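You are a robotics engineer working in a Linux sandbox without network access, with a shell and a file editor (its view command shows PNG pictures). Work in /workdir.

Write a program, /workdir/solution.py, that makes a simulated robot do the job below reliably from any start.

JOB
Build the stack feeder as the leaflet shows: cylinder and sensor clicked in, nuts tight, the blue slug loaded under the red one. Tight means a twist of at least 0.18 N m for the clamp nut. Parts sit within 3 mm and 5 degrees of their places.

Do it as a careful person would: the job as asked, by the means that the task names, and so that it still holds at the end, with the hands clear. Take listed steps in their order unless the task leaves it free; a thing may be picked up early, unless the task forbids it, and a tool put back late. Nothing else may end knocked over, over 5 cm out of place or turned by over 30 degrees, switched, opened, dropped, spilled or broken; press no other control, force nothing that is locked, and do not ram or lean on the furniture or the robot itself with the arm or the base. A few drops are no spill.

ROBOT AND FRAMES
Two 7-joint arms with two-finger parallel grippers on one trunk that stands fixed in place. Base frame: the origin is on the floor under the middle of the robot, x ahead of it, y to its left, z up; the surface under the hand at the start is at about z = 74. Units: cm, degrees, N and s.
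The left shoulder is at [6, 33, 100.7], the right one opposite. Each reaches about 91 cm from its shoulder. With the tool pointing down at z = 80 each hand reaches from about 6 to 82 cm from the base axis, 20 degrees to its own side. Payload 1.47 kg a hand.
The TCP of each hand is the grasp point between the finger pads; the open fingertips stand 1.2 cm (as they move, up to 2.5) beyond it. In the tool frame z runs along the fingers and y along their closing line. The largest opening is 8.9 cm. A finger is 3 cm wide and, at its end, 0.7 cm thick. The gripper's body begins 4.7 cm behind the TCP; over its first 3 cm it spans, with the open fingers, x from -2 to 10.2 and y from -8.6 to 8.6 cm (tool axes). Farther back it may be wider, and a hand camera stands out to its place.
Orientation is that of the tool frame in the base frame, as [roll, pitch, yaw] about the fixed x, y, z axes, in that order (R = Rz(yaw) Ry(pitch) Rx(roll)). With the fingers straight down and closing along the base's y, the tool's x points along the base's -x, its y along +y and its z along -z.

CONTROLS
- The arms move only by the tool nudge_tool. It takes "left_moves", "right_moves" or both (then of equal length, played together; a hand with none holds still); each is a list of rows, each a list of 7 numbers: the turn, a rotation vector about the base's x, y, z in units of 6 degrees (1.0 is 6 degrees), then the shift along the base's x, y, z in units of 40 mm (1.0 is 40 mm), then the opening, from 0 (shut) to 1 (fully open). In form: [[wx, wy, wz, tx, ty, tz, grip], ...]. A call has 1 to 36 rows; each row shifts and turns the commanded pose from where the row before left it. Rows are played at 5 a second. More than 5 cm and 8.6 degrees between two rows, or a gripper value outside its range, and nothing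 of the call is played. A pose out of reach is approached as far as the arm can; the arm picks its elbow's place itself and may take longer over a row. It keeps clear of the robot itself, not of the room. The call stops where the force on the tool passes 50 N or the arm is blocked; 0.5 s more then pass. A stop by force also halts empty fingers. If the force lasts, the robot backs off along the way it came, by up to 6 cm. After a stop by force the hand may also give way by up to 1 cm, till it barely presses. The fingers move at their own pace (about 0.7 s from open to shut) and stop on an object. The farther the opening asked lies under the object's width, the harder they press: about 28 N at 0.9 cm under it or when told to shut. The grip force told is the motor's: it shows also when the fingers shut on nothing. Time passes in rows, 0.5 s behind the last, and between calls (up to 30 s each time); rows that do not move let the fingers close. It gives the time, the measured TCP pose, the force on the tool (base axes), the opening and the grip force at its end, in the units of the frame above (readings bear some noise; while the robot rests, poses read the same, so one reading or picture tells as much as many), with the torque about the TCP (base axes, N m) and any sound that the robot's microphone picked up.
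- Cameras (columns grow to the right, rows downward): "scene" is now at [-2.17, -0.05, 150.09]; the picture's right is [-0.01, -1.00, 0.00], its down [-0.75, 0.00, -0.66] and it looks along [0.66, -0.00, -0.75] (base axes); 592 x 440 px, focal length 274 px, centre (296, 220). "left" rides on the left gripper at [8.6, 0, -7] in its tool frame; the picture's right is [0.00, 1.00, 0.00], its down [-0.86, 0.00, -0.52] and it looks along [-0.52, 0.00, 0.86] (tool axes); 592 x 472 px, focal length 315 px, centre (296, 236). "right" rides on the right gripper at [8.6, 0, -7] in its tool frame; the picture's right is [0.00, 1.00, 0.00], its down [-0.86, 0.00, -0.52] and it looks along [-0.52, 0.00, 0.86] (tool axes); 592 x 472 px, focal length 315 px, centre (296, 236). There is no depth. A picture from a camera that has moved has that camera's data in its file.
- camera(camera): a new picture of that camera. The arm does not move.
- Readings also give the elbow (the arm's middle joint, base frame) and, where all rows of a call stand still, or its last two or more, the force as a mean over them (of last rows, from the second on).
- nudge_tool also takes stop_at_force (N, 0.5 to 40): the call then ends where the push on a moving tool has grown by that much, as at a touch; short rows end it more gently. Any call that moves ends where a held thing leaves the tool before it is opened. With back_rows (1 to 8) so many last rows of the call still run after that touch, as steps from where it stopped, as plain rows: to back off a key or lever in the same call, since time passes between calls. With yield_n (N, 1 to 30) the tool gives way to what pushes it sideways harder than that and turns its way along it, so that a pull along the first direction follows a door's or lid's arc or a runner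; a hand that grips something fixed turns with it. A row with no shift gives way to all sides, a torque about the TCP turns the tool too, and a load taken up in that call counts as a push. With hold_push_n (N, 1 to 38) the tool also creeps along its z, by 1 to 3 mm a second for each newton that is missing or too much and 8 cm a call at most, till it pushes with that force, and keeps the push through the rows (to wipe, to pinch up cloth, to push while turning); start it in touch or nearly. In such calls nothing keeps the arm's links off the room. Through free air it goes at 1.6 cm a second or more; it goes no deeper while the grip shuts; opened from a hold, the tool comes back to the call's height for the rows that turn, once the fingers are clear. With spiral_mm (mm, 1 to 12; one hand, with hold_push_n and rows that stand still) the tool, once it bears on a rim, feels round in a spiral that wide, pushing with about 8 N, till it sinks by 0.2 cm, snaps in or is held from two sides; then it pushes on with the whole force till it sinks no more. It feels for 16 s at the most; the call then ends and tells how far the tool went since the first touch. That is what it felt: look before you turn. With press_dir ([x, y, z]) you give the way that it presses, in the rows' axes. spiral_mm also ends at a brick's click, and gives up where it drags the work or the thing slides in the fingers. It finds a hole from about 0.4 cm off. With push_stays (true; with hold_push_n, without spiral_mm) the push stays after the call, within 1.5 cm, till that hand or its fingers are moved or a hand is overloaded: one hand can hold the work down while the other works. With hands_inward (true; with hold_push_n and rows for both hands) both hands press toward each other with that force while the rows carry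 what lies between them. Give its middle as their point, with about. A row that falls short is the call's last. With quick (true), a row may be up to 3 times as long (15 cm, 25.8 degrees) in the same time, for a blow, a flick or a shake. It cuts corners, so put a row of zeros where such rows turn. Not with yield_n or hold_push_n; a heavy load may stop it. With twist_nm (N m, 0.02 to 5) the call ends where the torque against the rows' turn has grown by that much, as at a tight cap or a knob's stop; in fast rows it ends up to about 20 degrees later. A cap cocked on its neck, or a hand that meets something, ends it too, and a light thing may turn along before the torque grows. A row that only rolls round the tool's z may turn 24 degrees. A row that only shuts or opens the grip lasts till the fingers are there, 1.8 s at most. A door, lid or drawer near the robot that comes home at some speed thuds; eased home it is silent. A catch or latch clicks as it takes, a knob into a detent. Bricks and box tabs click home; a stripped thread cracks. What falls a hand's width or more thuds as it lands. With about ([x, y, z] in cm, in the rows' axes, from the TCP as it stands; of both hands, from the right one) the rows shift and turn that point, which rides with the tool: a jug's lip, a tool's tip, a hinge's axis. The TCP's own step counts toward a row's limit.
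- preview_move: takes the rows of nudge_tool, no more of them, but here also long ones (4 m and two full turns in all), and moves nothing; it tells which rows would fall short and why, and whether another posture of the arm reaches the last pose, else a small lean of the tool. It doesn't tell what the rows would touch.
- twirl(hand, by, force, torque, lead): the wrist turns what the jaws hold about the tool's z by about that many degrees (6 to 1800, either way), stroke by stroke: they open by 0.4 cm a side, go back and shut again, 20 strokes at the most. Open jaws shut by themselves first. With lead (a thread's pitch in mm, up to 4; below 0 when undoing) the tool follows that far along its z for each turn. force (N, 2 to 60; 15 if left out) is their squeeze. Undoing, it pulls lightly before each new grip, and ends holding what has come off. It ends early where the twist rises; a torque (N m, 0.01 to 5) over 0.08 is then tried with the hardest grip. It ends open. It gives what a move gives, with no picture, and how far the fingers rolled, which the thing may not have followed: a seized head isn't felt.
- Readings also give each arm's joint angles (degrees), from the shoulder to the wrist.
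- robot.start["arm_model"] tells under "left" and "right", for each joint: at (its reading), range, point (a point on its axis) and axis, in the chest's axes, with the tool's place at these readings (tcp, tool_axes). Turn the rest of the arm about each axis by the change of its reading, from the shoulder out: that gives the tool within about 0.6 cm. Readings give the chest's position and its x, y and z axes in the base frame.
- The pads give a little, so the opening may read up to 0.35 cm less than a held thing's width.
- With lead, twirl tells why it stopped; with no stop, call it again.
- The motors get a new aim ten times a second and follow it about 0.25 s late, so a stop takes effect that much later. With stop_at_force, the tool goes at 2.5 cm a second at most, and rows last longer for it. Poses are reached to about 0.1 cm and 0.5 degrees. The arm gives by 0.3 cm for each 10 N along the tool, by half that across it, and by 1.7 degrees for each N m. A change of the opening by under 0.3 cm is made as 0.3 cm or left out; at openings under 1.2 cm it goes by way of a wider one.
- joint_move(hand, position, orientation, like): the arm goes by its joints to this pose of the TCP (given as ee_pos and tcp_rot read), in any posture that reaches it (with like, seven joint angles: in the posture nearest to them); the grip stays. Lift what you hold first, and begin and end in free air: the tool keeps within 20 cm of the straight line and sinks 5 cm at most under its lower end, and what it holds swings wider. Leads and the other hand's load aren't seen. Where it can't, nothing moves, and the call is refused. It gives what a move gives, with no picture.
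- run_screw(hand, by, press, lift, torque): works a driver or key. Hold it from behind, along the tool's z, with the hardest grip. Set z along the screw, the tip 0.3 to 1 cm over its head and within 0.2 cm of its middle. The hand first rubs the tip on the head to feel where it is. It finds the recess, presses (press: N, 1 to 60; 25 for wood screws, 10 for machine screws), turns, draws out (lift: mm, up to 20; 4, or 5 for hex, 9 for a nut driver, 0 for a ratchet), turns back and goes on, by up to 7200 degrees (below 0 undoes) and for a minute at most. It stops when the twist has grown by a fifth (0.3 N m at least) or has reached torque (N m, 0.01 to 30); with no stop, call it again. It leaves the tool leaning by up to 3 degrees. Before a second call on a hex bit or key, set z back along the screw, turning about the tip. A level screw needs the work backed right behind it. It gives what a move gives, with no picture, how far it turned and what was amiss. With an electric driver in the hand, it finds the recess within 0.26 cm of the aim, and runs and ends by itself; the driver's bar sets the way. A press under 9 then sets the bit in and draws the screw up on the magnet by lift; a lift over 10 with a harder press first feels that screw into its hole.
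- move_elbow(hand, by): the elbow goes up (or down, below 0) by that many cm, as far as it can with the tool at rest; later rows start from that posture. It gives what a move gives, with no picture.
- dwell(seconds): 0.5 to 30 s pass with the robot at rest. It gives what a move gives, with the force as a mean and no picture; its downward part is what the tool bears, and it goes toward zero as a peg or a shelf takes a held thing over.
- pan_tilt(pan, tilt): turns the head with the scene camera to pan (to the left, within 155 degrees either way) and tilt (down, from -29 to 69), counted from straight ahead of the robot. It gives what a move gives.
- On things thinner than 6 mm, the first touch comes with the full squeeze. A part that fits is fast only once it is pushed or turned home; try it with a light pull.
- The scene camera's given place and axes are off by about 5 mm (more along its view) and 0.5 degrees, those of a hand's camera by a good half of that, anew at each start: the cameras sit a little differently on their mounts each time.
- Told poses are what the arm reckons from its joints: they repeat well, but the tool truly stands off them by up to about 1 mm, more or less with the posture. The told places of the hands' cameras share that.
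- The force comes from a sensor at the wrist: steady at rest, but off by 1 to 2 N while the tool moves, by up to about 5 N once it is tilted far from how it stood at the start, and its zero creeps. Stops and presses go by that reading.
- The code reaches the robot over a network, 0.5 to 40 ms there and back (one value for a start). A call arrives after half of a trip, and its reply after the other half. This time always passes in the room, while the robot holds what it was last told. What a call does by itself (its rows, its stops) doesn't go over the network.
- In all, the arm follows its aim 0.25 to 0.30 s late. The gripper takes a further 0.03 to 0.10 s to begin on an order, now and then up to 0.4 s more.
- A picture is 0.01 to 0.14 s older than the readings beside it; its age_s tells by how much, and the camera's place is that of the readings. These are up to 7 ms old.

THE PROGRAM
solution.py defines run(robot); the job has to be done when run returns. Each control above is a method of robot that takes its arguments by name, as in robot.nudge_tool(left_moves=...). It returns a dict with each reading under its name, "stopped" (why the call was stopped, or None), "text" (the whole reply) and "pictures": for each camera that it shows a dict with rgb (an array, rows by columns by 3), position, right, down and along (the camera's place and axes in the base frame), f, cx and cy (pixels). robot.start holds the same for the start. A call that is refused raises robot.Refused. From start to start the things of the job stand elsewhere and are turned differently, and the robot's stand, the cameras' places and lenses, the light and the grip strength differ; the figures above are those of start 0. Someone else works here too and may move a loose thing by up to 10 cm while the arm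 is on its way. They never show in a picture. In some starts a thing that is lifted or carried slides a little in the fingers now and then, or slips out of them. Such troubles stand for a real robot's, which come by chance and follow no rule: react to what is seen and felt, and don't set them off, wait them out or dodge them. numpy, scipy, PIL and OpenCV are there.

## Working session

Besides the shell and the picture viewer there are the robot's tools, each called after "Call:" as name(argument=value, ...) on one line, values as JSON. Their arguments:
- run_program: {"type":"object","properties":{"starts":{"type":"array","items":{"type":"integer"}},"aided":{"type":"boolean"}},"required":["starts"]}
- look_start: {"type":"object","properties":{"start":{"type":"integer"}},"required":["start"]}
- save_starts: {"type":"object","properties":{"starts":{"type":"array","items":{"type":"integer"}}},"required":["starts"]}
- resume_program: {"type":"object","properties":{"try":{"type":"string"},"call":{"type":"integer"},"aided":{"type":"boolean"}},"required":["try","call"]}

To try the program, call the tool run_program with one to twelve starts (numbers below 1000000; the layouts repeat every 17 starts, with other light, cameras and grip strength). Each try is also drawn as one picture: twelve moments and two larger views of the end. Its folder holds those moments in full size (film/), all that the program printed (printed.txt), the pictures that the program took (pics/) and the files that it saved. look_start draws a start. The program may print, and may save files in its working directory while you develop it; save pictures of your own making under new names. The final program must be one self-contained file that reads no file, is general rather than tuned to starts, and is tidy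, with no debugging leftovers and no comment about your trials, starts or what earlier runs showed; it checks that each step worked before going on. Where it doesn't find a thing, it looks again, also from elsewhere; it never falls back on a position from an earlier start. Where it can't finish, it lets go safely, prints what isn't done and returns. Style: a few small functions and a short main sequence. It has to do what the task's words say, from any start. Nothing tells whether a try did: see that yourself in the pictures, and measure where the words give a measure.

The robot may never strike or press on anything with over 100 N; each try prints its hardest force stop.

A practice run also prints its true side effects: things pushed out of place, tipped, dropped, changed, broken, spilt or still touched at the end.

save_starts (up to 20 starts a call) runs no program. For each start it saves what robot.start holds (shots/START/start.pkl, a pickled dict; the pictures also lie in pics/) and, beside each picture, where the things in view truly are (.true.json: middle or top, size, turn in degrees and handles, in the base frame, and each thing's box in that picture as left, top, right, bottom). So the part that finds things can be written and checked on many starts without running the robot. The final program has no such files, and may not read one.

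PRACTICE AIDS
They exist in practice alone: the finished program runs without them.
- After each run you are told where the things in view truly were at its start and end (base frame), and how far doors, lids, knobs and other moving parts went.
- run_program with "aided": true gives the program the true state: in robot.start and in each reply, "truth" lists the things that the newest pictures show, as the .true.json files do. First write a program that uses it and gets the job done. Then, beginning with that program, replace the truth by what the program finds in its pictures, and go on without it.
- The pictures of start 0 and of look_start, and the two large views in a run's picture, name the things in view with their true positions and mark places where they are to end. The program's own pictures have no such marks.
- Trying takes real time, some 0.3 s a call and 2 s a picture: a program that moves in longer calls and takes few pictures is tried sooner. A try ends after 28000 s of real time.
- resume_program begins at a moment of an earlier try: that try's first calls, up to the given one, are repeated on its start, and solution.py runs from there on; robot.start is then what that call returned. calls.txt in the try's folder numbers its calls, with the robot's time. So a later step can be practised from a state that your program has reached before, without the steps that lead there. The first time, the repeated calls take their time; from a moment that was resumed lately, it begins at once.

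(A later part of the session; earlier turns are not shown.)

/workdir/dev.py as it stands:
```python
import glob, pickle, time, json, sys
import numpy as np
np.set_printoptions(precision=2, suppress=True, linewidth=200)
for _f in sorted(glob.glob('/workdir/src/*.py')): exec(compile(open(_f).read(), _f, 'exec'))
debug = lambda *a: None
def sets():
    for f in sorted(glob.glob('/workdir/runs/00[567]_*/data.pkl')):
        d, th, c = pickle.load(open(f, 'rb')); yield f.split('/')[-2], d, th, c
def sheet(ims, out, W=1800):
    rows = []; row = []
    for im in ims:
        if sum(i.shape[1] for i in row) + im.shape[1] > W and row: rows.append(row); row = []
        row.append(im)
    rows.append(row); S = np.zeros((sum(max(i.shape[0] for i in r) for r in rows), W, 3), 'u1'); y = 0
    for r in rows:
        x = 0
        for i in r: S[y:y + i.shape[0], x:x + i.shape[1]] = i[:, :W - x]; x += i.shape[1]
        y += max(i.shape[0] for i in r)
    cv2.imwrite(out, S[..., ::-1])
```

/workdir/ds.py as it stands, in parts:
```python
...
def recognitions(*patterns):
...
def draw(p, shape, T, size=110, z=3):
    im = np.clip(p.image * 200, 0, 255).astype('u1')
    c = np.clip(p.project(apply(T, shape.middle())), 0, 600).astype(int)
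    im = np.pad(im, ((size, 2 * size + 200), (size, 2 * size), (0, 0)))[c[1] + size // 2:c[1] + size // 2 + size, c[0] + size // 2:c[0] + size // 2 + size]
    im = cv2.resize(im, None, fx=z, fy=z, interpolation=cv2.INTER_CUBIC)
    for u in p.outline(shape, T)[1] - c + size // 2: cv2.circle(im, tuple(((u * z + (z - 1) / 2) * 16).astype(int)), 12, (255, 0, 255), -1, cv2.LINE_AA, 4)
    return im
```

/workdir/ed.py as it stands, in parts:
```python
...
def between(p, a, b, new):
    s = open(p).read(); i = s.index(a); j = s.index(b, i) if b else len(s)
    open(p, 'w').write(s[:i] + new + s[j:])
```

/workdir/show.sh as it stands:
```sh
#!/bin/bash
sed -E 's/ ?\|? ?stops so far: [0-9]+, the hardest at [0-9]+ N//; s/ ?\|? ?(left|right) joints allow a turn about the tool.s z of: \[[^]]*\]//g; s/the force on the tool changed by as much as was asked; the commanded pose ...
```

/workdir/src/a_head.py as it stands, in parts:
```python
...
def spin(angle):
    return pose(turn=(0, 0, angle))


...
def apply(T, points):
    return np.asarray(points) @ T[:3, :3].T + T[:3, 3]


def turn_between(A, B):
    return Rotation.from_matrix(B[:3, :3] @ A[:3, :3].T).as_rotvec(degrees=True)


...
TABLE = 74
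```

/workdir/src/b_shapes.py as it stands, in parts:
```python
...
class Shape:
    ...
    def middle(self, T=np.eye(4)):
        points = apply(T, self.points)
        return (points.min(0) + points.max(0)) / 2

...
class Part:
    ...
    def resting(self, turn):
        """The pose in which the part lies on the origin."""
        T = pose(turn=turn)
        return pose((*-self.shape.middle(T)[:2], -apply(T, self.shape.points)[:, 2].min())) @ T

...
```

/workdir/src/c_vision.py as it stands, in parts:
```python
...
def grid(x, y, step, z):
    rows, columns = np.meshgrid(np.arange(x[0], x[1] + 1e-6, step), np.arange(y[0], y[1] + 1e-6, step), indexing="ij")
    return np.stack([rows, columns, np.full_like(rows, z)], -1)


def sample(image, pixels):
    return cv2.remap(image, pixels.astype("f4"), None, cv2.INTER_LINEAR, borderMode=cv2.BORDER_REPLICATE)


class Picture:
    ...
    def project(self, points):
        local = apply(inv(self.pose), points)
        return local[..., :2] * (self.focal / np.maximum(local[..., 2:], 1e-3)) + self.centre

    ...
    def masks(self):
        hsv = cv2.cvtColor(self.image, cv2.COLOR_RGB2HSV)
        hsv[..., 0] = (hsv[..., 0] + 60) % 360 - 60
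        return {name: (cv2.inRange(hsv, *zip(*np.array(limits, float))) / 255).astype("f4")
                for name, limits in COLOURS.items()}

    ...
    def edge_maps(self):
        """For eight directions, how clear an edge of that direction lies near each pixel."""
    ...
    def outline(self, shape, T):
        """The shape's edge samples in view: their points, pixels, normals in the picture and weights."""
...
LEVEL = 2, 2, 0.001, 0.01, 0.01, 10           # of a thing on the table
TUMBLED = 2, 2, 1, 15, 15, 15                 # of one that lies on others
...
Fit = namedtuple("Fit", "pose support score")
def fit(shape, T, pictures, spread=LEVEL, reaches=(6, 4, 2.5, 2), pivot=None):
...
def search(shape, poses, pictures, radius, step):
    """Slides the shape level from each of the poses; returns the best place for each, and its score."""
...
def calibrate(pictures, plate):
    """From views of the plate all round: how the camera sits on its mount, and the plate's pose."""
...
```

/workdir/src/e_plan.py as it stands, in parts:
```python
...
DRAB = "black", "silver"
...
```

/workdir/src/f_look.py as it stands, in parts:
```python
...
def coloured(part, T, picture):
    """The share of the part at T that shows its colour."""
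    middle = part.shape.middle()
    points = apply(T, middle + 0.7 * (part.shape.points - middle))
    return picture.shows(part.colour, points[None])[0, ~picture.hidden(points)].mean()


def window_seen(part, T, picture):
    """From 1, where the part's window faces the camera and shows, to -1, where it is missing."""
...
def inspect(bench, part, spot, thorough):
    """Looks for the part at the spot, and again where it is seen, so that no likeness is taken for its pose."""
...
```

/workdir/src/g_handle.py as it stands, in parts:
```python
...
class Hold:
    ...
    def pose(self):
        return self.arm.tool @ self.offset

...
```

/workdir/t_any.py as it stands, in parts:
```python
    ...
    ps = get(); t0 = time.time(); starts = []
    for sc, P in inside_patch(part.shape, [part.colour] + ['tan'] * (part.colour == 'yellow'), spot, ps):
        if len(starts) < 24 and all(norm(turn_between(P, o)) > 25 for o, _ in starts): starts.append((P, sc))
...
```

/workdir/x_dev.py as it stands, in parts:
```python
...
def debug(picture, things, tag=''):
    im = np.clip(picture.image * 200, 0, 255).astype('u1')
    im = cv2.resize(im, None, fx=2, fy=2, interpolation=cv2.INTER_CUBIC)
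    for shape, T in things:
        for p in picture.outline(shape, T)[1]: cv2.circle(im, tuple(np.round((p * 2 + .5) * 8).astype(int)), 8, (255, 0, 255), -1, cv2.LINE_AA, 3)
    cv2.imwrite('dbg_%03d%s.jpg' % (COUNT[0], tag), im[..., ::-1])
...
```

```bash
cd /workdir && cat src/g_handle.py; cat ds.py x_dev.py x_r.py x_t.py
```

```text
# ---------------------------------------------------------------- handling

class Hold:
    """A part in the fingers of an arm."""

    def __init__(self, arm, part, grasp):
        self.arm, self.part, self.grasp = arm, part, grasp
        self.offset = inv(grasp.tool)

    @property
    def pose(self):
        return self.arm.tool @ self.offset

    @property
    def firm(self):
        return self.arm.opening == 0 and -0.5 < self.arm.width - self.grasp.width < 0.3

    def tool_for(self, T):
        return T @ inv(self.offset)

    def height_over(self, T):
        return self.pose[2, 3] - T[2, 3]

    def measure(self):
        """Looks whether the part has slid in the fingers, and returns the picture."""
        picture = self.arm.look()
        if not self.firm:
            raise Trouble("it has slipped out of the fingers")
        pivot = self.arm.tool @ pose(apply(self.offset, self.grasp.middle))
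        rolling = np.array((0, 0, 0, self.part.rolls, 0, 0))
        found = fit(self.part.shape, self.pose, [picture], STEADY + rolling, (10, 6, 4, 2.5, 2), pivot)
        steady = found  #D
        best = found.support + 0.08
        for x, z, pitch in product((-0.5, 0, 0.5), (-0.5, 0, 0.5, 1, 1.5), (-24, -12, 0, 12, 24)):
            T = pivot @ pose((x, 0, z), (0, pitch, 0)) @ inv(pivot) @ self.pose
            slid = fit(self.part.shape, T, [picture], (SWUNG if pitch else SLID) + rolling, (10, 6, 4, 2.5, 2), pivot)
            sideways = norm((slid.pose @ inv(self.pose) @ pivot - pivot)[:2, 3])
            likely = slid.support - 0.15 * sideways - 0.12 * bool(pitch)
            if likely > best:
                found, best = slid, likely
        for one in (steady, found)[:1 + (found is not steady)]:  #D
            change = inv(pivot) @ one.pose @ inv(self.pose) @ pivot  #D
            print("  in hand" if one is steady else " SLID", change[:3, 3], turn_between(np.eye(4), change).round(1), round(one.support, 2), end="")  #D
        keep(self, picture)  #D
        self.offset = inv(self.arm.tool) @ found.pose
        print("", truth_of(self.part, self.pose))  #D
        debug(picture, [(self.part.shape, self.pose)])  #D
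        picture.screens.append((self.part.shape, self.pose))
        return picture

    def release(self):
        self.arm.grip(self.grasp.width + GAP)
        self.arm.back_off(3.5)


def pick(bench, hold, start):
    arm, part = hold.arm, hold.part
    bench.clear_for(arm)
    arm.opening = hold.grasp.width + GAP
    travel(arm, backed(hold.tool_for(start), 4), bench.around.including(part.shape, start))
    picture = arm.look()
    found = fit(part.shape, start, [picture], (0.2, 0.2, 0.001, 0.01, 0.01, 2))
    print("  before grasp", (found.pose - start)[:3, 3], turn_between(start, found.pose).round(1), round(found.support, 2), truth_of(part, found.pose))  #D
    debug(picture, [(part.shape, found.pose)])  #D
    if found.support < 0.42:
        raise Trouble("it has been moved")
    target = hold.tool_for(found.pose)
    arm.ease(backed(target, 3))
    if arm.touches(target, 5, 0.3):
        raise Trouble("the fingers met something")
    arm.grip(0)
    hold.offset = pose((inv(arm.tool) @ target)[:3, 3] * (1, 0, 1)) @ hold.offset
    print("  gripped", arm.width, (inv(arm.tool) @ target)[:3, 3], turn_between(arm.tool, target).round(1))  #D
    if not hold.firm:
        raise Trouble("the fingers missed it")


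def carry(bench, hold, target):
    """Takes the part to the target, with room below in case it slides down in the fingers."""
    hold.arm.go(raised(hold.arm.tool, 2), step=0.7)
    travel(hold.arm, hold.tool_for(target), bench.around, apply(raised(hold.offset, 1), hold.part.shape.points[::5]))


def set_down(bench, hold, target):
    carry(bench, hold, raised(target, 1.8))
    hold.measure()
    hold.arm.ease(hold.tool_for(raised(target, 0.8)))
    hold.arm.lower(hold.tool_for(raised(target, -1)), 2.5, 0.08)
    print("  set down", (hold.pose - target)[:3, 3])  #D


def line_up(bench, hold, target):
    """Brings the part over its place, as the hand's camera sees both, and returns that place."""
    part = hold.part
    shape, base = bench.things[part.base]
    seat = inv(base) @ target
    carry(bench, hold, raised(target, part.entry + 1.2))
    for _ in range(4):
        picture = hold.measure()
        picture.screens += [thing for name, thing in bench.things.items() if name != part.base]
        found = fit(shape, base, [picture], BUILT_IN, pivot=pose(target[:3, 3]))
        debug(picture, [(shape, found.pose)], "b")  #D
        target = (found.pose if found.support > 0.45 else base) @ seat
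        miss = (target - hold.pose)[:3, 3]
        print("  base", (target - base @ seat)[:3, 3], turn_between(base, found.pose).round(2), round(found.support, 2), "miss", miss, turn_between(hold.pose, target).round(1))  #D
        if norm(miss[:2]) < 0.12 and norm(turn_between(hold.pose, target)) < 1 and -miss[2] < part.entry + 0.8:
            break
        hold.arm.ease(hold.tool_for(raised(target, part.entry + 0.5)))
    return target


def insert(bench, hold, target):
    """Lowers the part into its place, feeling for the way in where it bears on a rim."""
    part, arm = hold.part, hold.arm
    bench.sounds.clear()
    for reach in (2, 3, 4):
        target = line_up(bench, hold, target)
        arm.lower(hold.tool_for(raised(target, -part.overtravel)))
        print("  lowered", (hold.pose - target)[:3, 3])  #D
        if hold.firm and (part.push or hold.height_over(target) > part.thread + 0.22):
            arm.press(part.push or 8, spiral_mm=reach)
            print("  pressed", (hold.pose - target)[:3, 3])  #D
        if not hold.firm:
            raise Trouble("it has slipped out of the fingers")
        if bench.clicked or hold.height_over(target) < (0.25 if part.push else part.thread + 0.4):
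            return
    raise Trouble("it does not go in")


def click_in(bench, part):
    """Presses on the part with shut fingers, which bear more force than a grip does."""
    place = bench.place_of(part)
    above = place[:3, 3] + (part.shape.points[:, 2].max() + finger_length(0) + 0.5) * Z
    arm = bench.nearest_arm(above)
    target = arm.within_reach(arm.posed(above, 180), margin=0.6)
    arm.grip(0)
    travel(arm, target, bench.around.including(part.shape, place))
    if arm.touches(raised(target, -2)):
        arm.press(34)
    arm.back_off(5)
    if not bench.clicked:
        raise Trouble("it does not click in")


def start_thread(hold):
    """Turns the nut so far that it cannot fall off its stud."""
    arm, axis = hold.arm, pose(hold.pose[:3, 3])
    arm.press(4, [arm.within_reach(axis @ spin(-angle) @ inv(axis) @ arm.tool) for angle in range(0, 40, 5)])


def tighten(bench, nut):
    grip = bench.place_of(nut)[:3, 3] + (2.2 + finger_length(2.6)) * Z
    arm = bench.nearest_arm(grip)
    arm.opening = 2.6 + GAP
    target = arm.within_reach(arm.posed(grip, 180), margin=0.4)
    travel(arm, target, bench.around.including(NUT, raised(bench.place_of(nut), 1)))
    try:
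        for _ in range(8):
            reply = arm.call("twirl", hand=arm.side, by=1800, lead=1, torque=0.28)
            print("  twirled", arm.tool[:3, 3] - grip, lean_of(arm.tool), arm.roll, arm.winding(arm.tool), arm.width)  #D
            arm.unwind()
            print("  unwound", arm.tool[:3, 3] - grip, lean_of(arm.tool), arm.roll, arm.winding(arm.tool), arm.width)  #D
            if "torque asked for" in (reply["stopped"] or ""):
                return
            if "hold nothing" in (reply["stopped"] or ""):
                break
            arm.go(target)
        raise Trouble("it does not get tight")
    finally:
        arm.go(backed(arm.tool, 3.5), step=0.7)


def push_slug(bench, offset):
    """Reaches in at the outlet with shut fingers and pushes the lower slug back by the offset."""
    plate = bench.things["plate"][1]
    arm = bench.nearest_arm(apply(plate, 45 * X))
    tips = [plate @ pose((9.43, 0, 0.8), (0, 235, 0)) @ spin(side) for side in (90, -90)]
    pushed = backed(min(tips, key=lambda T: abs(arm.winding(T) - 180)), finger_length(0))
    clear = pose(plate[:3, 0] * (offset + 1.5)) @ pushed
    arm.grip(0)
    travel(arm, clear, bench.around)
    for _ in range(3):
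        if arm.touches(pushed) or norm((pushed - arm.tool)[:3, 3]) < 0.08:
            break
        print("  pushed", (inv(plate) @ (arm.tool - pushed))[:3, 3])  #D
    print("  pushed", (inv(plate) @ (arm.tool - pushed))[:3, 3])  #D
    arm.go(raised(clear, 0.5), step=0.7)


def centre_slug(bench, allowed):
    """The lower slug may bounce toward the outlet when a slug lands; puts it back under the tube."""
    for pushes in range(4):
        offset = slug_offset(bench)
        if offset is None:
            break
        if offset < allowed + 0.03 * pushes:
            return
        push_slug(bench, offset)
    raise Trouble("the lower slug does not stay under the tube")


# ---------------------------------------------------------------- the job

def move_on(bench, part, setbacks, aside=False):
    """Takes the part one move nearer to its place, or to a free spot; tells whether it is there."""
    start = find(bench, part, thorough=setbacks > 0)
    goals = [pose(spot) for spot in bench.around.free_spots(4)] if aside else [bench.place_of(part)]
    arm, grasp, target, final = plan(bench.arms, part, start, goals, bench.around, setbacks)
    print("plan", part.name, arm.side, final, grasp.width, "pick lean", lean_of(start @ grasp.tool).round(), arm.winding(start @ grasp.tool).round(), "place lean", lean_of(target @ grasp.tool).round(), arm.winding(target @ grasp.tool).round(), target[:3, 3].round(1), turn_between(np.eye(4), target).round())  #D
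    hold = Hold(arm, part, grasp)
    try:
        pick(bench, hold, start)
        (insert if final and not aside else set_down)(bench, hold, target)
        if final and part.thread:
            start_thread(hold)
    except Trouble:
        if hold.firm:
            set_down(bench, hold, start)
        raise
    finally:
        if arm.opening == 0:
            bench.let_go_at.append(apply(hold.pose, part.shape.middle()))
            bench.around = bench.around.including(part.shape, hold.pose)
        hold.release()
    return final


def build_in(bench, part, setbacks):
    """Takes the part one move on, unless it is at its place already; there, fastens and checks it."""
    near = any(norm((spot - bench.place_of(part)[:3, 3])[:2]) < 8 for spot in bench.let_go_at)
    take_out = part.push and not bench.clicked and setbacks % 2 == 0
    there = setbacks and near and not take_out and sits(bench, part, part.thread)
    if not there and not move_on(bench, part, setbacks):
        return False
    if part.push and not bench.clicked:
        click_in(bench, part)
    if part.thread:
        tighten(bench, part)
    if not sits(bench, part):
        raise Trouble("it does not sit in its place")
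    if part.shape is SLUG:
        centre_slug(bench, 0.2 if part is PARTS[-1] else 0.8)
    else:
        bench.things[part.name] = part.shape, bench.place_of(part)
    return True


def make_room(bench, setbacks):
    """Sets the tall tube aside if it stands where the fingers have to turn the nuts."""
    studs = [bench.place_of(part)[:3, 3] for part in PARTS if part.shape is NUT]
    tube = next(part for part in PARTS if part.shape is TUBE)
    spots = sightings(tube, bench.scan(), bench.known)[:1]
    if any(norm((spot - stud)[:2]) < 10 for spot in spots for stud in studs):
        return move_on(bench, tube, setbacks, aside=True)
    return True


def persist(step, bench, *args):
    """Repeats the step, telling it of the setbacks in a row, until it reports that it is done."""
    setbacks = 0
    bench.let_go_at.clear()
    for _ in range(20):
        try:
            if step(bench, *args, setbacks):
                return
            setbacks = 0
        except Trouble as trouble:
            print("TROUBLE", trouble, COUNT)  #D
            setbacks += 1
            if setbacks > 6:
                raise
    raise Trouble("it takes too many moves")


def run(robot):
    bench, remaining = Bench(robot), list(PARTS)
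    try:
        persist(survey, bench)
        with suppress(Trouble):
            persist(make_room, bench)
        while remaining:
            print("=====", remaining[0].name, COUNT)  #D
            persist(build_in, bench, remaining[0])
            remaining.pop(0)
        print("The stack feeder is built.")
    except Trouble as trouble:
        print(f"Not done: {', '.join(part.name for part in remaining)}. With the {remaining[0].name}: {trouble}.")
    with suppress(Trouble):
        bench.withdraw(*bench.arms)
from dev import *
import re, os
num = lambda s: np.array(s.split(), float)
MOUNT = pose((8.6, 0, -7)); MOUNT[:3, :3] = Rotation.from_matrix(np.c_[(0, 1, 0), (-0.857, 0, -0.515), (-0.515, 0, 0.857)]).as_matrix()
BY = {p.name: p for p in PARTS}
def run_info(d):
    L = open(d + '/printed.txt').read().split('\n')
    fix = {}
    for l in L:
        if m := re.match(r'calibrated (\w+) \[(.*?)\] \[(.*?)\] \[(.*?)\]', l): fix[m[1]] = pose(num(m[2]), num(m[3])); plate = pose(num(m[4])) @ spin(-90)
    calls = [int(l.split()[0]) for l in open(d + '/calls.txt') if 'camera' in l]
    pics = [f for f in sorted(glob.glob(d + '/pics/*.png')) if '/000_' not in f]
    return L, fix, calls, pics, plate
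def load(f, fix, width=8.9):
    side = f.split('_')[-1][:-4]
    p = Picture(dict(json.load(open(f[:-3] + 'json')), rgb=cv2.imread(f)[..., ::-1]), fix.get(side, np.eye(4)))
    if side != 'scene': p.screens = [(hand_shape(width), p.told @ inv(MOUNT))]
    return p
def recognitions(*patterns):
    for d in sorted(sum((glob.glob(f'runs/{a}*') for a in patterns), [])):
        L, fix, calls, pics, plate = run_info(d)
        ids = sorted(int(re.search(r'dbg_(\d+)r', f)[1]) for f in glob.glob(d + '/dbg_*r.jpg'))
        recs, last = [], None
        for l in L:
            if m := re.match(r'recognised ([a-z ]+) \[(.*?)\] \[(.*?)\] \[(.*?)\] ([\d.]+)', l):
                if last == (m[1], m[2]) and prev.startswith('recognised'): recs.pop()
                recs.append((m[1], num(m[2]), pose(num(m[3]), num(m[4])), float(m[5]))); last = (m[1], m[2])
            if not l.startswith('    '): prev = l
        if len(recs) != len(ids): print('mismatch', d, len(recs), len(ids)); continue
        for i, (name, spot, T, sup) in zip(ids, recs):
            k = int(np.abs(np.array(calls) - i).argmin())
            yield d[5:], i, BY[name], spot, T, sup, (lambda k=k, pics=pics, fix=fix: [load(f, fix) for f in pics[k - 1:k + 1]])
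def draw(p, shape, T, size=110, z=3):
    im = np.clip(p.image * 200, 0, 255).astype('u1')
    c = np.clip(p.project(apply(T, shape.middle())), 0, 600).astype(int)
    im = np.pad(im, ((size, 2 * size + 200), (size, 2 * size), (0, 0)))[c[1] + size // 2:c[1] + size // 2 + size, c[0] + size // 2:c[0] + size // 2 + size]
    im = cv2.resize(im, None, fx=z, fy=z, interpolation=cv2.INTER_CUBIC)
    for u in p.outline(shape, T)[1] - c + size // 2: cv2.circle(im, tuple(((u * z + (z - 1) / 2) * 16).astype(int)), 12, (255, 0, 255), -1, cv2.LINE_AA, 4)
    return im

import pickle, time, traceback
np.set_printoptions(precision=2, suppress=True, linewidth=200)
COUNT, KEPT, LAST = [0], [], {}
def debug(picture, things, tag=''):
    im = np.clip(picture.image * 200, 0, 255).astype('u1')
    im = cv2.resize(im, None, fx=2, fy=2, interpolation=cv2.INTER_CUBIC)
    for shape, T in things:
        for p in picture.outline(shape, T)[1]: cv2.circle(im, tuple(np.round((p * 2 + .5) * 8).astype(int)), 8, (255, 0, 255), -1, cv2.LINE_AA, 3)
    cv2.imwrite('dbg_%03d%s.jpg' % (COUNT[0], tag), im[..., ::-1])
def keep(hold, picture):
    pickle.dump(dict(shot=LAST['shot'], fix=hold.arm.camera_fix, tool=hold.arm.tool, width=hold.arm.width, part=hold.part.name, offset=hold.offset, grasp=tuple(hold.grasp), truth=LAST.get('truth')), open('hold_%03d.pkl' % COUNT[0], 'wb'))
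TN = {'pusher': 'feed pusher', 'cylinder': 'feed cylinder', 'sensor': 'light sensor', 'bridge': 'tube bridge', 'near nut': 'clamp nut', 'far nut': 'clamp nut', 'tube': 'stack tube', 'blue slug': 'test slug', 'red slug': 'test slug'}
def truth_of(part, T):
    t = LAST.get('truth')
    if not t: return ''
    if isinstance(t, dict): t = t.get('things', [])
    mid = apply(T, part.shape.middle())
    c = [x for x in t if x['name'] == TN[part.name]]
    if not c: return 'truth -'
    c = min(c, key=lambda x: norm(mid - x['centre']))
    return 'truth %s tilt %s/%.0f' % (np.array(c['centre']) - mid, c['tilt'], np.degrees(np.arccos(np.clip(T[2, 2], -1, 1))))
class Spy:
    def __init__(self, robot): self.robot = robot; self.start = robot.start; self.Refused = robot.Refused
    def __getattr__(self, name):
        def call(**kw):
            COUNT[0] += 1
            try: r = getattr(self.robot, name)(**kw)
            except self.Refused as e: print('    REFUSED', COUNT, name, e); raise
            if name == 'camera': LAST['shot'] = {k: v for k, v in r['pictures'][kw['camera']].items()}; LAST['truth'] = r.get('truth')
            lines = [l[:230] for l in r['text'].split('\n') if not l.startswith(('left_', 'right_', 't:', 'chest', 'head')) and l.strip()]
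            if lines and name != 'camera' and lines not in (['done'], ['ok']):
                print('    [%d t=%s %s %s] %s' % (COUNT[0], r.get('t'), name, {k: v for k, v in kw.items() if k in ('stop_at_force', 'hold_push_n', 'spiral_mm')} or '', ' | '.join(lines)))
            return r
        return call
main = run
def run(robot):
    try: main(Spy(robot))
    except Exception: print(traceback.format_exc())
    print(' ' * 2400 + '.')

def resumed(robot):
    robot = Spy(robot)
    robot.start = dict(robot.start, arm_model={s: {'point': [[6, 33 * k, 0]]} for s, k in (('left', 1), ('right', -1))})
    return robot
def shot(arm, name):
    r = arm.robot.camera(camera=arm.side)
    cv2.imwrite(name + '.png', r['pictures'][arm.side]['rgb'][..., ::-1])
    t = r.get('truth') or []
    if isinstance(t, dict): t = t.get('things', [])
    print(name, arm.tool[:3, 3], lean_of(arm.tool), arm.width, [(x['name'], x['centre'], x['tilt']) for x in t if x['name'] in WATCH])
WATCH = ['clamp nut']
def state(arm, name, r):
    print(name, arm.tool[:3, 3], lean_of(arm.tool), arm.width, r[arm.side + '_wrist_force'], r[arm.side + '_moment'])
def bench_from(robot, left, right, plate, built):
    bench = Bench(robot)
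    for arm, (s, t) in zip(bench.arms, (left, right)):
        arm.camera_fix = pose(s, t); arm.parked = norm(arm.tool[:3, 3] - arm.home) < 1
    bench.things = {'plate': (PLATE, plate)}
    for part in PARTS[:built]: bench.things[part.name] = part.shape, bench.place_of(part)
    scene = Picture(robot.camera(camera='scene')['pictures']['scene'])
    bench.around = Surroundings(bench.known, [scene])
    return bench
def run(robot):
    robot = resumed(robot)
    bench = bench_from(robot, FIXL, FIXR, PLATE_AT, 7)
    WATCH[:] = ['test slug']
    centre_slug(bench, 0.8)
    shot(bench.arms[1], 's0')
    print(red_on_top(bench, PARTS[-1]))
    persist(build_in, bench, PARTS[-1])
    shot(bench.arms[1], 's1')
def run(robot):
    robot = resumed(robot)
    bench = bench_from(robot, FIXL, FIXR, PLATE_AT, K)
    part = PARTS[K]
    bench.let_go_at.append(apply(bench.place_of(part), part.shape.middle()))
    bench.around = bench.around.including(part.shape, bench.place_of(part))
    setbacks = 1
    for _ in range(8):
        try:
            if build_in(bench, part, setbacks): break
            setbacks = 0
        except Trouble as t:
            print('TROUBLE', t); setbacks += 1
    bench.withdraw(*bench.arms)
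    print(' ' * 2400 + '.')
K = 2
FIXL, FIXR = ((0.08, 0.36, -0.02), (-0.15, -0.19, -0.19)), ((-0.22, -0.03, 0.27), (-0.15, -0.09, 0.02))
PLATE_AT = pose((69.53, -4.75, 75.2)) @ spin(-90)
```

```bash
cd /workdir && sed -i "s/ + \['tan'\] \* (part.colour == 'yellow')//" t_any.py && python t_any.py; cat ed.py dev.py
```

```text
038_start61 391 bridge [ 69.58 -11.98  84.48] 1.0 0.7 [(0, np.float64(0.23), 200, np.float64(0.79)), (1, np.float64(0.29), 20, np.float64(0.48)), (6, np.float64(0.67), -12, np.float64(0.43)), (9, np.float64(0.72), -21, np.float64(0.41))] [ 67.91 -13.81  78.64] [-0.94  0.01  0.33]
038_start61 398 bridge [ 70.74 -13.83  74.  ] 0.9 0.7 [(0, np.float64(0.25), 193, np.float64(0.82)), (7, np.float64(0.87), -2, np.float64(0.45)), (10, np.float64(0.95), -21, np.float64(0.4)), (1, np.float64(0.29), -39, np.float64(0.38))] [ 67.92 -13.81  78.6 ] [-0.94  0.    0.34]
038_start61 405 bridge [ 69.54 -11.91  75.2 ] 1.0 0.8 [(1, np.float64(0.31), 198, np.float64(0.79)), (0, np.float64(0.19), 197, np.float64(0.79)), (9, np.float64(0.71), 78, np.float64(0.59)), (4, np.float64(0.48), 4, np.float64(0.46))] [ 67.89 -13.82  78.64] [ 0.94 -0.    0.33]
038_start61 412 bridge [ 67.86 -21.77  84.52] 1.0 0.7 [(1, np.float64(0.28), 208, np.float64(0.8)), (0, np.float64(0.12), 208, np.float64(0.79)), (3, np.float64(0.37), 23, np.float64(0.49)), (7, np.float64(0.5), -33, np.float64(0.37))] [ 67.88 -13.83  78.67] [-0.94  0.01  0.34]
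038_start61 419 bridge [ 66.73 -27.02  81.02] 0.9 0.7 [(5, np.float64(0.41), -38, np.float64(0.34)), (1, np.float64(0.22), -40, np.float64(0.36)), (4, np.float64(0.4), -43, np.float64(0.34)), (6, np.float64(0.48), -52, np.float64(0.29))] [ 67.73 -12.04  77.74] [-0.37  0.05 -0.93]
038_start72 211 sensor [ 63.14 -12.16  84.08] 0.9 0.4 [(18, np.float64(0.52), 43, np.float64(0.69)), (15, np.float64(0.49), 42, np.float64(0.68)), (10, np.float64(0.43), 40, np.float64(0.66)), (17, np.float64(0.51), 29, np.float64(0.61))] [ 59.55 -12.63  76.18] [ 0.99 -0.16 -0.  ]
038_start72 218 sensor [ 59.39 -12.65  76.22] 0.9 0.4 [(17, np.float64(0.52), 34, np.float64(0.64)), (18, np.float64(0.53), 32, np.float64(0.67)), (21, np.float64(0.56), 20, np.float64(0.58)), (11, np.float64(0.44), 14, np.float64(0.53))] [ 59.71 -12.86  76.19] [-0.94  0.31  0.14]
def edit(p, *pairs):
    s = open(p).read()
    for a, b in pairs:
        assert s.count(a) == 1, (p, a, s.count(a))
        s = s.replace(a, b)
    open(p, 'w').write(s)
def between(p, a, b, new):
    s = open(p).read(); i = s.index(a); j = s.index(b, i) if b else len(s)
    open(p, 'w').write(s[:i] + new + s[j:])
import glob, pickle, time, json, sys
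import numpy as np
np.set_printoptions(precision=2, suppress=True, linewidth=200)
for _f in sorted(glob.glob('/workdir/src/*.py')): exec(compile(open(_f).read(), _f, 'exec'))
debug = lambda *a: None
def sets():
    for f in sorted(glob.glob('/workdir/runs/00[567]_*/data.pkl')):
        d, th, c = pickle.load(open(f, 'rb')); yield f.split('/')[-2], d, th, c
def sheet(ims, out, W=1800):
    rows = []; row = []
    for im in ims:
        if sum(i.shape[1] for i in row) + im.shape[1] > W and row: rows.append(row); row = []
        row.append(im)
    rows.append(row); S = np.zeros((sum(max(i.shape[0] for i in r) for r in rows), W, 3), 'u1'); y = 0
    for r in rows:
        x = 0
        for i in r: S[y:y + i.shape[0], x:x + i.shape[1]] = i[:, :W - x]; x += i.shape[1]
        y += max(i.shape[0] for i in r)
    cv2.imwrite(out, S[..., ::-1])
```

View /workdir/v/a.png

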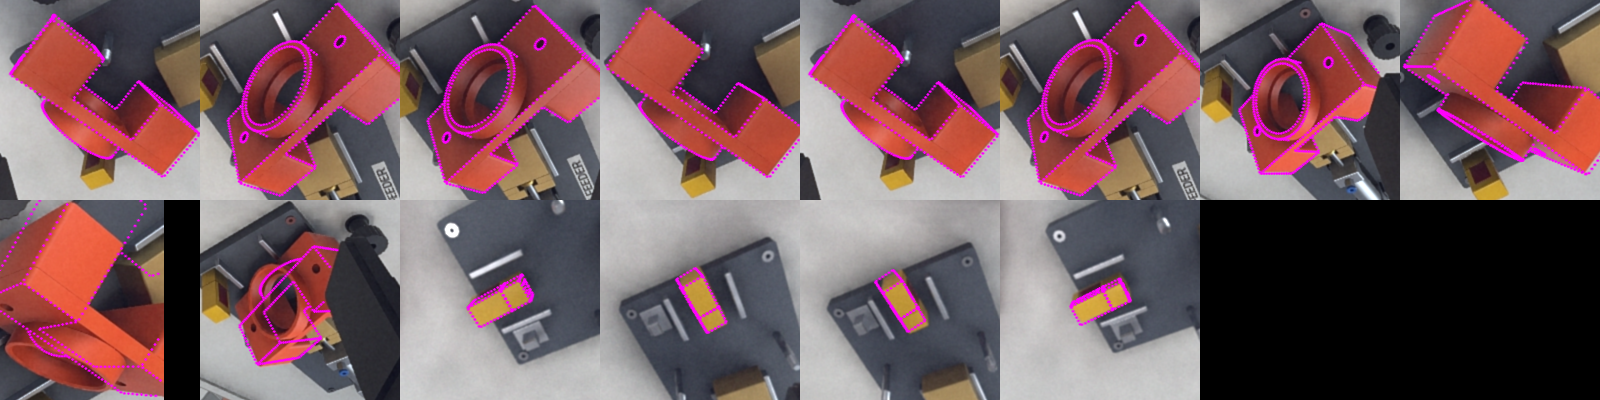

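```bash
cd /workdir && cat > e3.py <<'EOF'
from ed import *
between('src/c_vision.py', 'def search(', 'def calibrate(', '''def search(shape, poses, pictures, radius, step):
    """Slides the shape level from each of the poses to where most edges match; the best poses come first."""
    shifts = grid((-radius, radius), (-radius, radius), step, 0).reshape(-1, 3)
    found = []
    for T in poses:
        scores = np.zeros(len(shifts))
        for picture in pictures:
            points, _, normals, weights = picture.outline(shape, T)
            stride = len(points) // 70 + 1
            pixels = picture.project(apply(T, points[::stride]) + shifts[:, None]).round().astype(int)
            columns, rows = np.moveaxis(np.clip(pixels, 0, np.array(picture.image.shape[1::-1]) - 1), 2, 0)
            ways = np.round(np.arctan2(*normals[::stride].T[::-1]) * 8 / np.pi).astype(int) % 8
            scores += (picture.edge_maps[ways, rows, columns] - 0.3) @ weights[::stride] * stride
        found.append((scores.max(), pose(shifts[scores.argmax()]) @ T))
    return [T for _, T in sorted(found, key=lambda item: -item[0])]


def search_by_colour(shape, colour, spot, pictures, count=800):
    """Shakes the shape from poses turned any way into the patches of its colour; the best poses come first."""
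    random = np.random.default_rng(0)
    points = random.choice(shape.points, 60) - shape.middle()
    gaps = [np.sqrt(cv2.distanceTransform((picture.masks[colour] == 0).astype("u1"), cv2.DIST_L2, 3).clip(0, 80))
            for picture in pictures]
    turns, costs = random.normal(size=(count, 4)), np.full(count, np.inf)
    places = (*spot[:2], TABLE + 4) + random.uniform(-1, 1, (count, 3)) * (4, 4, 2)
    for scale in np.geomspace(1.2, 0.1, 150):
        turned = Rotation.from_rotvec(random.normal(0, scale / 4, (count, 3))) * Rotation.from_quat(turns)
        moved = places + random.normal(0, scale, (count, 3))
        clouds = points @ turned.inv().as_matrix() + moved[:, None]
        outside = sum(sample(gap, picture.project(clouds)).mean(1) for gap, picture in zip(gaps, pictures))
        cost = outside + np.maximum(TABLE - clouds[..., 2].min(1), 0)
        better = cost < costs
        turns[better], places[better], costs[better] = turned.as_quat()[better], moved[better], cost[better]
    turns = Rotation.from_quat(turns).as_rotvec(degrees=True)
    return [pose(places[k], turns[k]) @ pose(-shape.middle()) for k in costs.argsort()]


def distinct(poses, count):
    """The first few of the poses that are turned differently."""
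    chosen = []
    for T in poses:
        if len(chosen) < count and all(norm(turn_between(T, other)) > 25 for other in chosen):
            chosen.append(T)
    return chosen


def best_fit(shape, poses, pictures, radius, step):
    return fit(shape, search(shape, poses, pictures, radius, step)[0], pictures)


''')
between('src/f_look.py', 'def recognise(', 'def inspect(', '''def likely_poses(part, spot, pictures, thorough):
    """Lists of fits of the part near the spot: on the table and then, if thorough, on top of other things."""
    lies = [spin(yaw) @ part.resting(turn) for turn in part.lies for yaw in range(0, 360, 8)]
    near = max(3, 0.37 * part.length)
    tries = [([0], near, 0.2, LEVEL), ([0], 7, 0.25, LEVEL), ([0.7, 1.3, 2.1, 3.4, 4.8], 5, 0.25, TUMBLED)]
    for heights, radius, step, spread in tries if thorough else tries[:1]:
        poses = [pose((*spot[:2], TABLE + height)) @ T for height in heights for T in lies]
        poses = search(part.shape, poses, pictures, radius, step)
        yield [fit(part.shape, T, pictures, spread) for T in distinct(poses, 16)]
    if thorough and part.colour not in DRAB:
        poses = search_by_colour(part.shape, part.colour, spot, pictures)
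        yield [fit(part.shape, T, pictures, TUMBLED, (12, 9, 6, 4, 2.5, 2)) for T in distinct(poses, 24)]


def recognise(part, spot, pictures, thorough):
    """The pose of the part near the spot, or None."""
    def merit(found):
        return found.score + 60 * sum(window_seen(part, found.pose, picture) for picture in pictures)

    best = Fit(None, 0, -np.inf)
    for fits in likely_poses(part, spot, pictures, thorough):
        found = max(fits, key=merit)
        shares = [coloured(part, found.pose, picture) for picture in pictures]
        print("recognised", part.name, spot, found.pose[:3, 3], turn_between(np.eye(4), found.pose).round(), round(found.support, 2), np.round(shares, 2))  #D
        debug(pictures[-1], [(part.shape, found.pose)], "r")  #D
        if found.support > 0.5 and max(shares) > 0.25 and found.score > best.score:
            best = found
        if best.support > 0.68:
            break
    return best.pose


''')
EOF
python e3.py && grep -n "best_fit" src/*.py && cat > t_any2.py <<'EOF'
from ds import *
ims = []
for run, i, part, spot, T, sup, get in recognitions('038_start61', '038_start72'):
    if not (run[-2:] == '61' and i in (391, 398, 405, 412, 419) or run[-2:] == '72' and part.name == 'sensor' and spot[0] > 58): continue
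    ps = get(); t0 = time.time()
    P = recognise(part, spot, ps, True); print(run, i, round(time.time() - t0, 1))
    if P is not None: ims += [draw(p, part.shape, P, 200, 1) for p in ps]
sheet(ims, 'v/a.png', 1600)
EOF
python t_any2.py
```

```text
src/c_vision.py:191:def best_fit(shape, poses, pictures, radius, step):
src/f_look.py:93:    fix, found = calibrate(pictures, best_fit(PLATE, [plate], pictures, 3, 0.2).pose)
src/f_look.py:108:    plate = best_fit(PLATE, [pose((65, 0, TABLE + 1.2)) @ T for T in facing], [scene], 22, 0.6).pose
src/f_look.py:114:    scene.pose = pose(plate[:3, 3] - best_fit(PLATE, [plate], [scene], 4, 0.3).pose[:3, 3]) @ scene.pose
src/f_look.py:116:    leaflet = best_fit(LEAFLET, [pose((80, 0, TABLE)) @ T for T in facing], [scene], 25, 0.6).pose
src/f_look.py:117:    leaflet = best_fit(LEAFLET, [leaflet], [scene, *views], 3, 0.2).pose
recognised bridge [ 69.58 -11.98  84.48] [ 65.54 -14.84  78.72] [-32. 177.  -0.] 0.34 [0.54 0.7 ]
recognised bridge [ 69.58 -11.98  84.48] [ 65.59 -14.88  78.72] [-176.  -35.   -0.] 0.34 [0.54 0.7 ]
recognised bridge [ 69.58 -11.98  84.48] [ 66.88 -11.2   78.07] [ 52.  76. -53.] 0.43 [0.76 0.76]
recognised bridge [ 69.58 -11.98  84.48] [ 67.09 -11.74  77.85] [ 42.  61. -59.] 0.79 [0.91 0.84]
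038_start61 391 30.4
recognised bridge [ 70.74 -13.83  74.  ] [ 67.1  -11.71  76.81] [ 53.  78. -53.] 0.33 [0.65 0.74]
recognised bridge [ 70.74 -13.83  74.  ] [69.87 -9.53 79.4 ] [  5. 125. 125.] 0.32 [0.15 0.  ]
recognised bridge [ 70.74 -13.83  74.  ] [ 67.72 -13.39  80.68] [-101. -148.   -2.] 0.37 [0.76 0.61]
recognised bridge [ 70.74 -13.83  74.  ] [ 67.1  -11.74  77.81] [ 42.  61. -59.] 0.82 [0.72 0.89]
038_start61 398 30.4
recognised bridge [ 69.54 -11.91  75.2 ] [ 65.53 -14.85  78.72] [-33. 177.   0.] 0.34 [0.54 0.7 ]
recognised bridge [ 69.54 -11.91  75.2 ] [65.34 -5.3  76.81] [-5. 90.  5.] 0.33 [0. 0.]
recognised bridge [ 69.54 -11.91  75.2 ] [ 62.39 -14.63  80.02] [57. 84. 85.] 0.37 [0.6  0.66]
recognised bridge [ 69.54 -11.91  75.2 ] [ 67.07 -11.75  77.85] [ 42.  61. -59.] 0.79 [0.91 0.84]
038_start61 405 27.0
recognised bridge [ 67.86 -21.77  84.52] [ 68.67 -17.87  78.72] [-146. -106.   -0.] 0.26 [0.15 0.26]
recognised bridge [ 67.86 -21.77  84.52] [ 68.49 -14.89  76.81] [ 69.  70. -69.] 0.34 [0.2  0.15]
recognised bridge [ 67.86 -21.77  84.52] [ 67.56 -14.72  77.61] [ 71.  68. -65.] 0.33 [0.37 0.19]
recognised bridge [ 67.86 -21.77  84.52] [ 67.06 -11.76  77.88] [ 42.  61. -59.] 0.79 [0.79 0.96]
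038_start61 412 27.4
recognised bridge [ 66.73 -27.02  81.02] [ 65.98 -22.21  79.4 ] [82. 44. 44.] 0.17 [0.   0.03]
recognised bridge [ 66.73 -27.02  81.02] [ 67.99 -22.34  76.81] [-74.  66.  74.] 0.27 [0.   0.03]
recognised bridge [ 66.73 -27.02  81.02] [ 67.28 -22.27  81.88] [-125.  125.   -1.] 0.3 [0.   0.03]
recognised bridge [ 66.73 -27.02  81.02] [ 70.58 -11.45  79.33] [ -76. -150.   22.] 0.33 [0.71 0.7 ]
038_start61 419 24.8
recognised sensor [ 63.14 -12.16  84.08] [ 63.26 -14.42  75.01] [-72.  68.  72.] 0.44 [0. 0.]
recognised sensor [ 63.14 -12.16  84.08] [ 63.42 -14.57  74.84] [   3. -126. -126.] 0.46 [0. 0.]
recognised sensor [ 63.14 -12.16  84.08] [ 59.25 -10.67  76.23] [ 67.  71. -65.] 0.74 [0.88 1.  ]
038_start72 211 23.6
recognised sensor [ 59.39 -12.65  76.22] [ 59.86 -11.12  75.01] [ 67.  71. -67.] 0.44 [0.87 0.73]
recognised sensor [ 59.39 -12.65  76.22] [ 59.86 -11.13  75.01] [ 67.  71. -67.] 0.45 [0.86 0.74]
recognised sensor [ 59.39 -12.65  76.22] [ 59.25 -10.71  76.27] [ 67.  71. -65.] 0.74 [0.91 0.78]
038_start72 218 23.4
```

```bash
cd /workdir && d=$(ls -d runs/038_start61*); echo $d; grep calibrated $d/printed.txt; sed -n '360,392p' $d/calls.txt | cut -c1-120; ./show.sh 038_start61 200 | sed -n '/===== bridge/,$p' | head -70
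```

```text
runs/038_start61
calibrated left [ 0.02  0.36 -0.02] [-0.14 -0.05 -0.36] [69.55 -4.64 75.2 ] 0.89
calibrated right [-0.24 -0.06  0.27] [-0.22 -0.06 -0.06] [69.51 -4.77 75.2 ] 0.86
360 789.5 s nudge_tool
361 790.5 s dwell
362 790.6 s camera
363 799.3 s nudge_tool
364 800.4 s dwell
365 800.4 s camera
366 801.4 s nudge_tool
367 804.2 s nudge_tool
368 805.8 s nudge_tool
369 807.0 s nudge_tool
370 809.6 s nudge_tool
371 810.9 s nudge_tool
372 812.6 s nudge_tool
373 817.0 s nudge_tool
374 818.0 s nudge_tool
375 819.0 s dwell
376 819.1 s camera
377 826.9 s nudge_tool
378 827.7 s nudge_tool
379 828.7 s nudge_tool
380 829.7 s dwell
381 829.7 s camera
382 834.3 s nudge_tool
383 835.9 s joint_move
384 836.0 s camera
385 840.7 s nudge_tool
386 841.7 s dwell
387 841.7 s camera
388 849.5 s nudge_tool
389 850.3 s nudge_tool
390 851.4 s dwell
391 851.4 s camera
392 874.1 s nudge_tool
===== bridge [303]
recognised bridge [ 66.68 -29.47  74.  ] [ 66.41 -29.66  74.  ] [-0. -0. 93.] 0.8 [0.8  0.73]
plan bridge right True 5.6 pick lean [ 0. -0.  0.] 180.0 place lean [0. 0. 0.] 198.0 [ 69.5 -11.9  75.2] [ 0. -0. 90.]
  before grasp [ 0.06  0.   -0.  ] [ 0. -0. -0.] 0.7 truth [-0.06 -0.04 -0.06] tilt 0/0
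  gripped 5.6 [ 0.08 -0.08  0.04] [-0.3 -0.   0. ]
    [322 t=701.7 nudge_tool ] | stopped in row 7 (right hand): the held thing left the tool
TROUBLE stopped in row 7 (right hand): the held thing left the tool [324]
recognised bridge [ 67.86 -21.77  84.52] [ 66.51 -26.    78.72] [-130.  124.   -0.] 0.36 [0.69 0.57]
recognised bridge [ 67.86 -21.77  84.52] [ 66.71 -27.    74.  ] [-0. -0. 93.] 0.79 [0.86 0.58]
recognised bridge [ 66.71 -27.    76.36] [ 66.71 -26.99  74.  ] [-0. -0. 93.] 0.79 [0.75 0.81]
plan bridge right True 5.6 pick lean [-0. -0. -0.] 183.0 place lean [0. 0. 0.] 198.0 [ 69.5 -11.9  75.2] [ 0. -0. 90.]
  before grasp [ 0.03  0.05 -0.  ] [-0.  0. -0.] 0.69 truth [-0.04 -0.06 -0.06] tilt 0/0
  gripped 5.6 [-0.04 -0.07 -0.05] [0.4 0.  0.1]
    [350 t=765.8 nudge_tool ] | stopped in row 2 (right hand): the held thing left the tool
TROUBLE stopped in row 2 (right hand): the held thing left the tool [352]
recognised bridge [ 66.73 -27.02  81.02] [ 66.92 -27.64  74.  ] [  0.  -0. -89.] 0.8 [0.82 0.75]
plan bridge right True 5.6 pick lean [ 0. -0.  0.] 184.0 place lean [0. 0. 0.] 198.0 [ 69.5 -11.9  75.2] [  0.   0. -90.]
  before grasp [ 0.04  0.01 -0.  ] [0. 0. 0.] 0.71 truth [-0.06 -0.07 -0.06] tilt 0/0
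  gripped 5.6 [0.02 0.08 0.07] [-0.3  0.1  0.1]
    [370 t=809.6 nudge_tool ] | stopped in row 9 (right hand): the held thing left the tool
TROUBLE stopped in row 9 (right hand): the held thing left the tool [372]
  sits [-0.03 -0.2   0.11] [-0.9 -0.9 -0.7] 0.2 [0.69 0.59]
recognised bridge [ 69.58 -11.98  84.48] [71.53 -8.35 79.4 ] [ 66. -75. -75.] 0.31 [0.1 0.1]
recognised bridge [ 69.58 -11.98  84.48] [ 65.59 -14.88  78.72] [-176.  -35.   -0.] 0.33 [0.54 0.7 ]
recognised bridge [ 69.58 -11.98  84.48] [ 66.19 -16.88  80.6 ] [  23. -116. -116.] 0.37 [0.68 0.73]
recognised bridge [ 70.74 -13.83  74.  ] [ 67.09 -11.71  76.81] [ 53.  78. -53.] 0.33 [0.65 0.74]
recognised bridge [ 70.74 -13.83  74.  ] [69.87 -9.51 79.4 ] [  4. 125. 125.] 0.32 [0.15 0.  ]
recognised bridge [ 70.74 -13.83  74.  ] [ 67.72 -13.38  80.67] [-101. -148.   -2.] 0.36 [0.77 0.61]
recognised bridge [ 69.54 -11.91  75.2 ] [ 65.53 -14.85  78.72] [-177.  -33.   -0.] 0.34 [0.54 0.7 ]
recognised bridge [ 69.54 -11.91  75.2 ] [65.34 -5.27 76.81] [-5. 90.  5.] 0.33 [0. 0.]
recognised bridge [ 69.54 -11.91  75.2 ] [ 62.39 -14.62  80.02] [57. 84. 84.] 0.37 [0.6  0.66]
recognised bridge [ 67.86 -21.77  84.52] [ 68.6  -17.85  78.72] [101. 149.  -0.] 0.3 [0.13 0.24]
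recognised bridge [ 67.86 -21.77  84.52] [ 67.51 -14.91  76.81] [ 69.  69. -69.] 0.32 [0.25 0.16]
recognised bridge [ 67.86 -21.77  84.52] [ 67.56 -14.71  77.6 ] [ 71.  68. -65.] 0.33 [0.36 0.19]
recognised bridge [ 66.73 -27.02  81.02] [ 65.97 -22.22  79.4 ] [82. 44. 44.] 0.17 [0.   0.03]
recognised bridge [ 66.73 -27.02  81.02] [ 67.99 -22.34  76.81] [-74.  66.  74.] 0.27 [0.   0.03]
recognised bridge [ 66.73 -27.02  81.02] [ 63.99 -22.23  80.17] [70. 69. 70.] 0.27 [0.   0.15]
recognised bridge [ 65.04 -15.14  74.  ] [ 67.7  -11.43  76.81] [ 52.  79. -52.] 0.32 [0.77 0.86]
recognised bridge [ 65.04 -15.14  74.  ] [65.68 -9.41 76.81] [-19.  88.  19.] 0.31 [0.05 0.41]
recognised bridge [ 65.04 -15.14  74.  ] [ 64.88 -11.25  80.94] [-180.   -0.   -1.] 0.35 [0.32 0.66]
recognised bridge [ 73.84 -11.71  74.  ] [72.36 -7.75 79.4 ] [ 70. -68. -68.] 0.3 [0.09 0.3 ]
recognised bridge [ 73.84 -11.71  74.  ] [68.89 -7.19 78.72] [-127. -127.    0.] 0.36 [0.  0.4]
recognised bridge [ 73.84 -11.71  74.  ] [68.89 -6.51 78.99] [-127.  126.    2.] 0.33 [0.  0.3]
recognised bridge [ 71.49 -14.25  74.  ] [ 67.96 -13.89  78.72] [101. 149.  -0.] 0.35 [0.61 0.74]
recognised bridge [ 71.49 -14.25  74.  ] [ 67.96 -13.89  78.72] [101. 149.  -0.] 0.35 [0.61 0.74]
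recognised bridge [ 71.49 -14.25  74.  ] [ 67.78 -13.48  80.59] [100. 147.  -2.] 0.41 [0.64 0.77]
recognised bridge [ 73.04 -12.86  74.  ] [69.08 -9.96 76.81] [-19.  88.  19.] 0.28 [0.36 0.81]
recognised bridge [ 73.04 -12.86  74.  ] [66.27 -6.11 78.72] [-180.    0.   -0.] 0.36 [0.   0.09]
recognised bridge [ 73.04 -12.86  74.  ] [ 67.96 -13.82  81.17] [ 99. 147.  -4.] 0.33 [0.58 0.77]
recognised bridge [ 69.24 -14.68  74.  ] [ 69.95 -12.23  78.72] [  -3. -180.   -0.] 0.33 [0.37 0.62]
recognised bridge [ 69.24 -14.68  74.  ] [69.83 -7.73 78.72] [  -5. -180.   -0.] 0.32 [0.08 0.54]
recognised bridge [ 69.24 -14.68  74.  ] [ 66.45 -10.66  78.04] [ 48.  77. -51.] 0.36 [0.61 0.73]
TROUBLE it is nowhere to be seen [498]
  sits [-0.02 -0.14  0.18] [-0.1 -1.6 -1. ] 0.18 [0.68 0.59]
recognised bridge [ 69.58 -11.98  84.48] [ 65.55 -14.85  78.72] [-33. 177.   0.] 0.34 [0.55 0.68]
recognised bridge [ 69.58 -11.98  84.48] [65.35 -5.3  76.81] [-5. 90.  5.] 0.33 [0. 0.]
recognised bridge [ 69.58 -11.98  84.48] [ 62.39 -14.61  79.96] [57. 84. 85.] 0.37 [0.6  0.66]
recognised bridge [ 70.74 -13.82  74.  ] [ 67.08 -11.71  76.81] [ 53.  78. -53.] 0.32 [0.67 0.73]
recognised bridge [ 70.74 -13.82  74.  ] [70.07 -7.59 78.72] [180.  -0.   0.] 0.33 [0.57 0.09]
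recognised bridge [ 70.74 -13.82  74.  ] [ 67.74 -13.48  80.67] [ 99. 145.  -4.] 0.39 [0.76 0.68]
recognised bridge [ 69.54 -11.91  75.2 ] [ 65.53 -14.82  78.72] [-33. 177.   0.] 0.34 [0.55 0.71]
recognised bridge [ 69.54 -11.91  75.2 ] [65.36 -5.3  76.81] [-5. 90.  5.] 0.33 [0. 0.]
recognised bridge [ 69.54 -11.91  75.2 ] [67.15 -6.87 80.24] [70. 69. 70.] 0.36 [0.02 0.11]
recognised bridge [ 67.86 -21.77  84.52] [ 68.42 -17.89  78.72] [101. 149.  -0.] 0.3 [0.14 0.25]
recognised bridge [ 67.86 -21.77  84.52] [ 68.44 -14.9   76.81] [ 69.  69. -69.] 0.36 [0.21 0.15]
recognised bridge [ 67.86 -21.77  84.52] [ 65.43 -17.19  80.23] [-30. 174.   5.] 0.28 [0.55 0.52]
recognised bridge [ 66.73 -27.02  81.02] [ 65.81 -22.41  79.4 ] [82. 44. 44.] 0.15 [0.   0.02]
recognised bridge [ 66.73 -27.02  81.02] [ 67.93 -19.8   78.72] [ 136. -118.    0.] 0.23 [0.   0.02]
recognised bridge [ 66.73 -27.02  81.02] [ 66.87 -22.23  81.92] [-126.  126.   -0.] 0.29 [0.   0.04]
recognised bridge [ 64.92 -15.16  74.  ] [ 67.6  -11.45  76.81] [ 51.  79. -51.] 0.3 [0.77 0.85]
```

```bash
cd /workdir && sed -i 's/^K = 2/K = 3/; s/^FIXL, FIXR = .*/FIXL, FIXR = ((0.02, 0.36, -0.02), (-0.14, -0.05, -0.36)), ((-0.24, -0.06, 0.27), (-0.22, -0.06, -0.06))/; s/^PLATE_AT = .*/PLATE_AT = pose((69.53, -4.7, 75.2)) @ spin(-90)/' x_t.py && cat src/*.py x_dev.py x_r.py x_t.py > solution.py && tail -4 solution.py
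```

```text
    print(' ' * 2400 + '.')
K = 3
FIXL, FIXR = ((0.02, 0.36, -0.02), (-0.14, -0.05, -0.36)), ((-0.24, -0.06, 0.27), (-0.22, -0.06, -0.06))
PLATE_AT = pose((69.53, -4.7, 75.2)) @ spin(-90)
```

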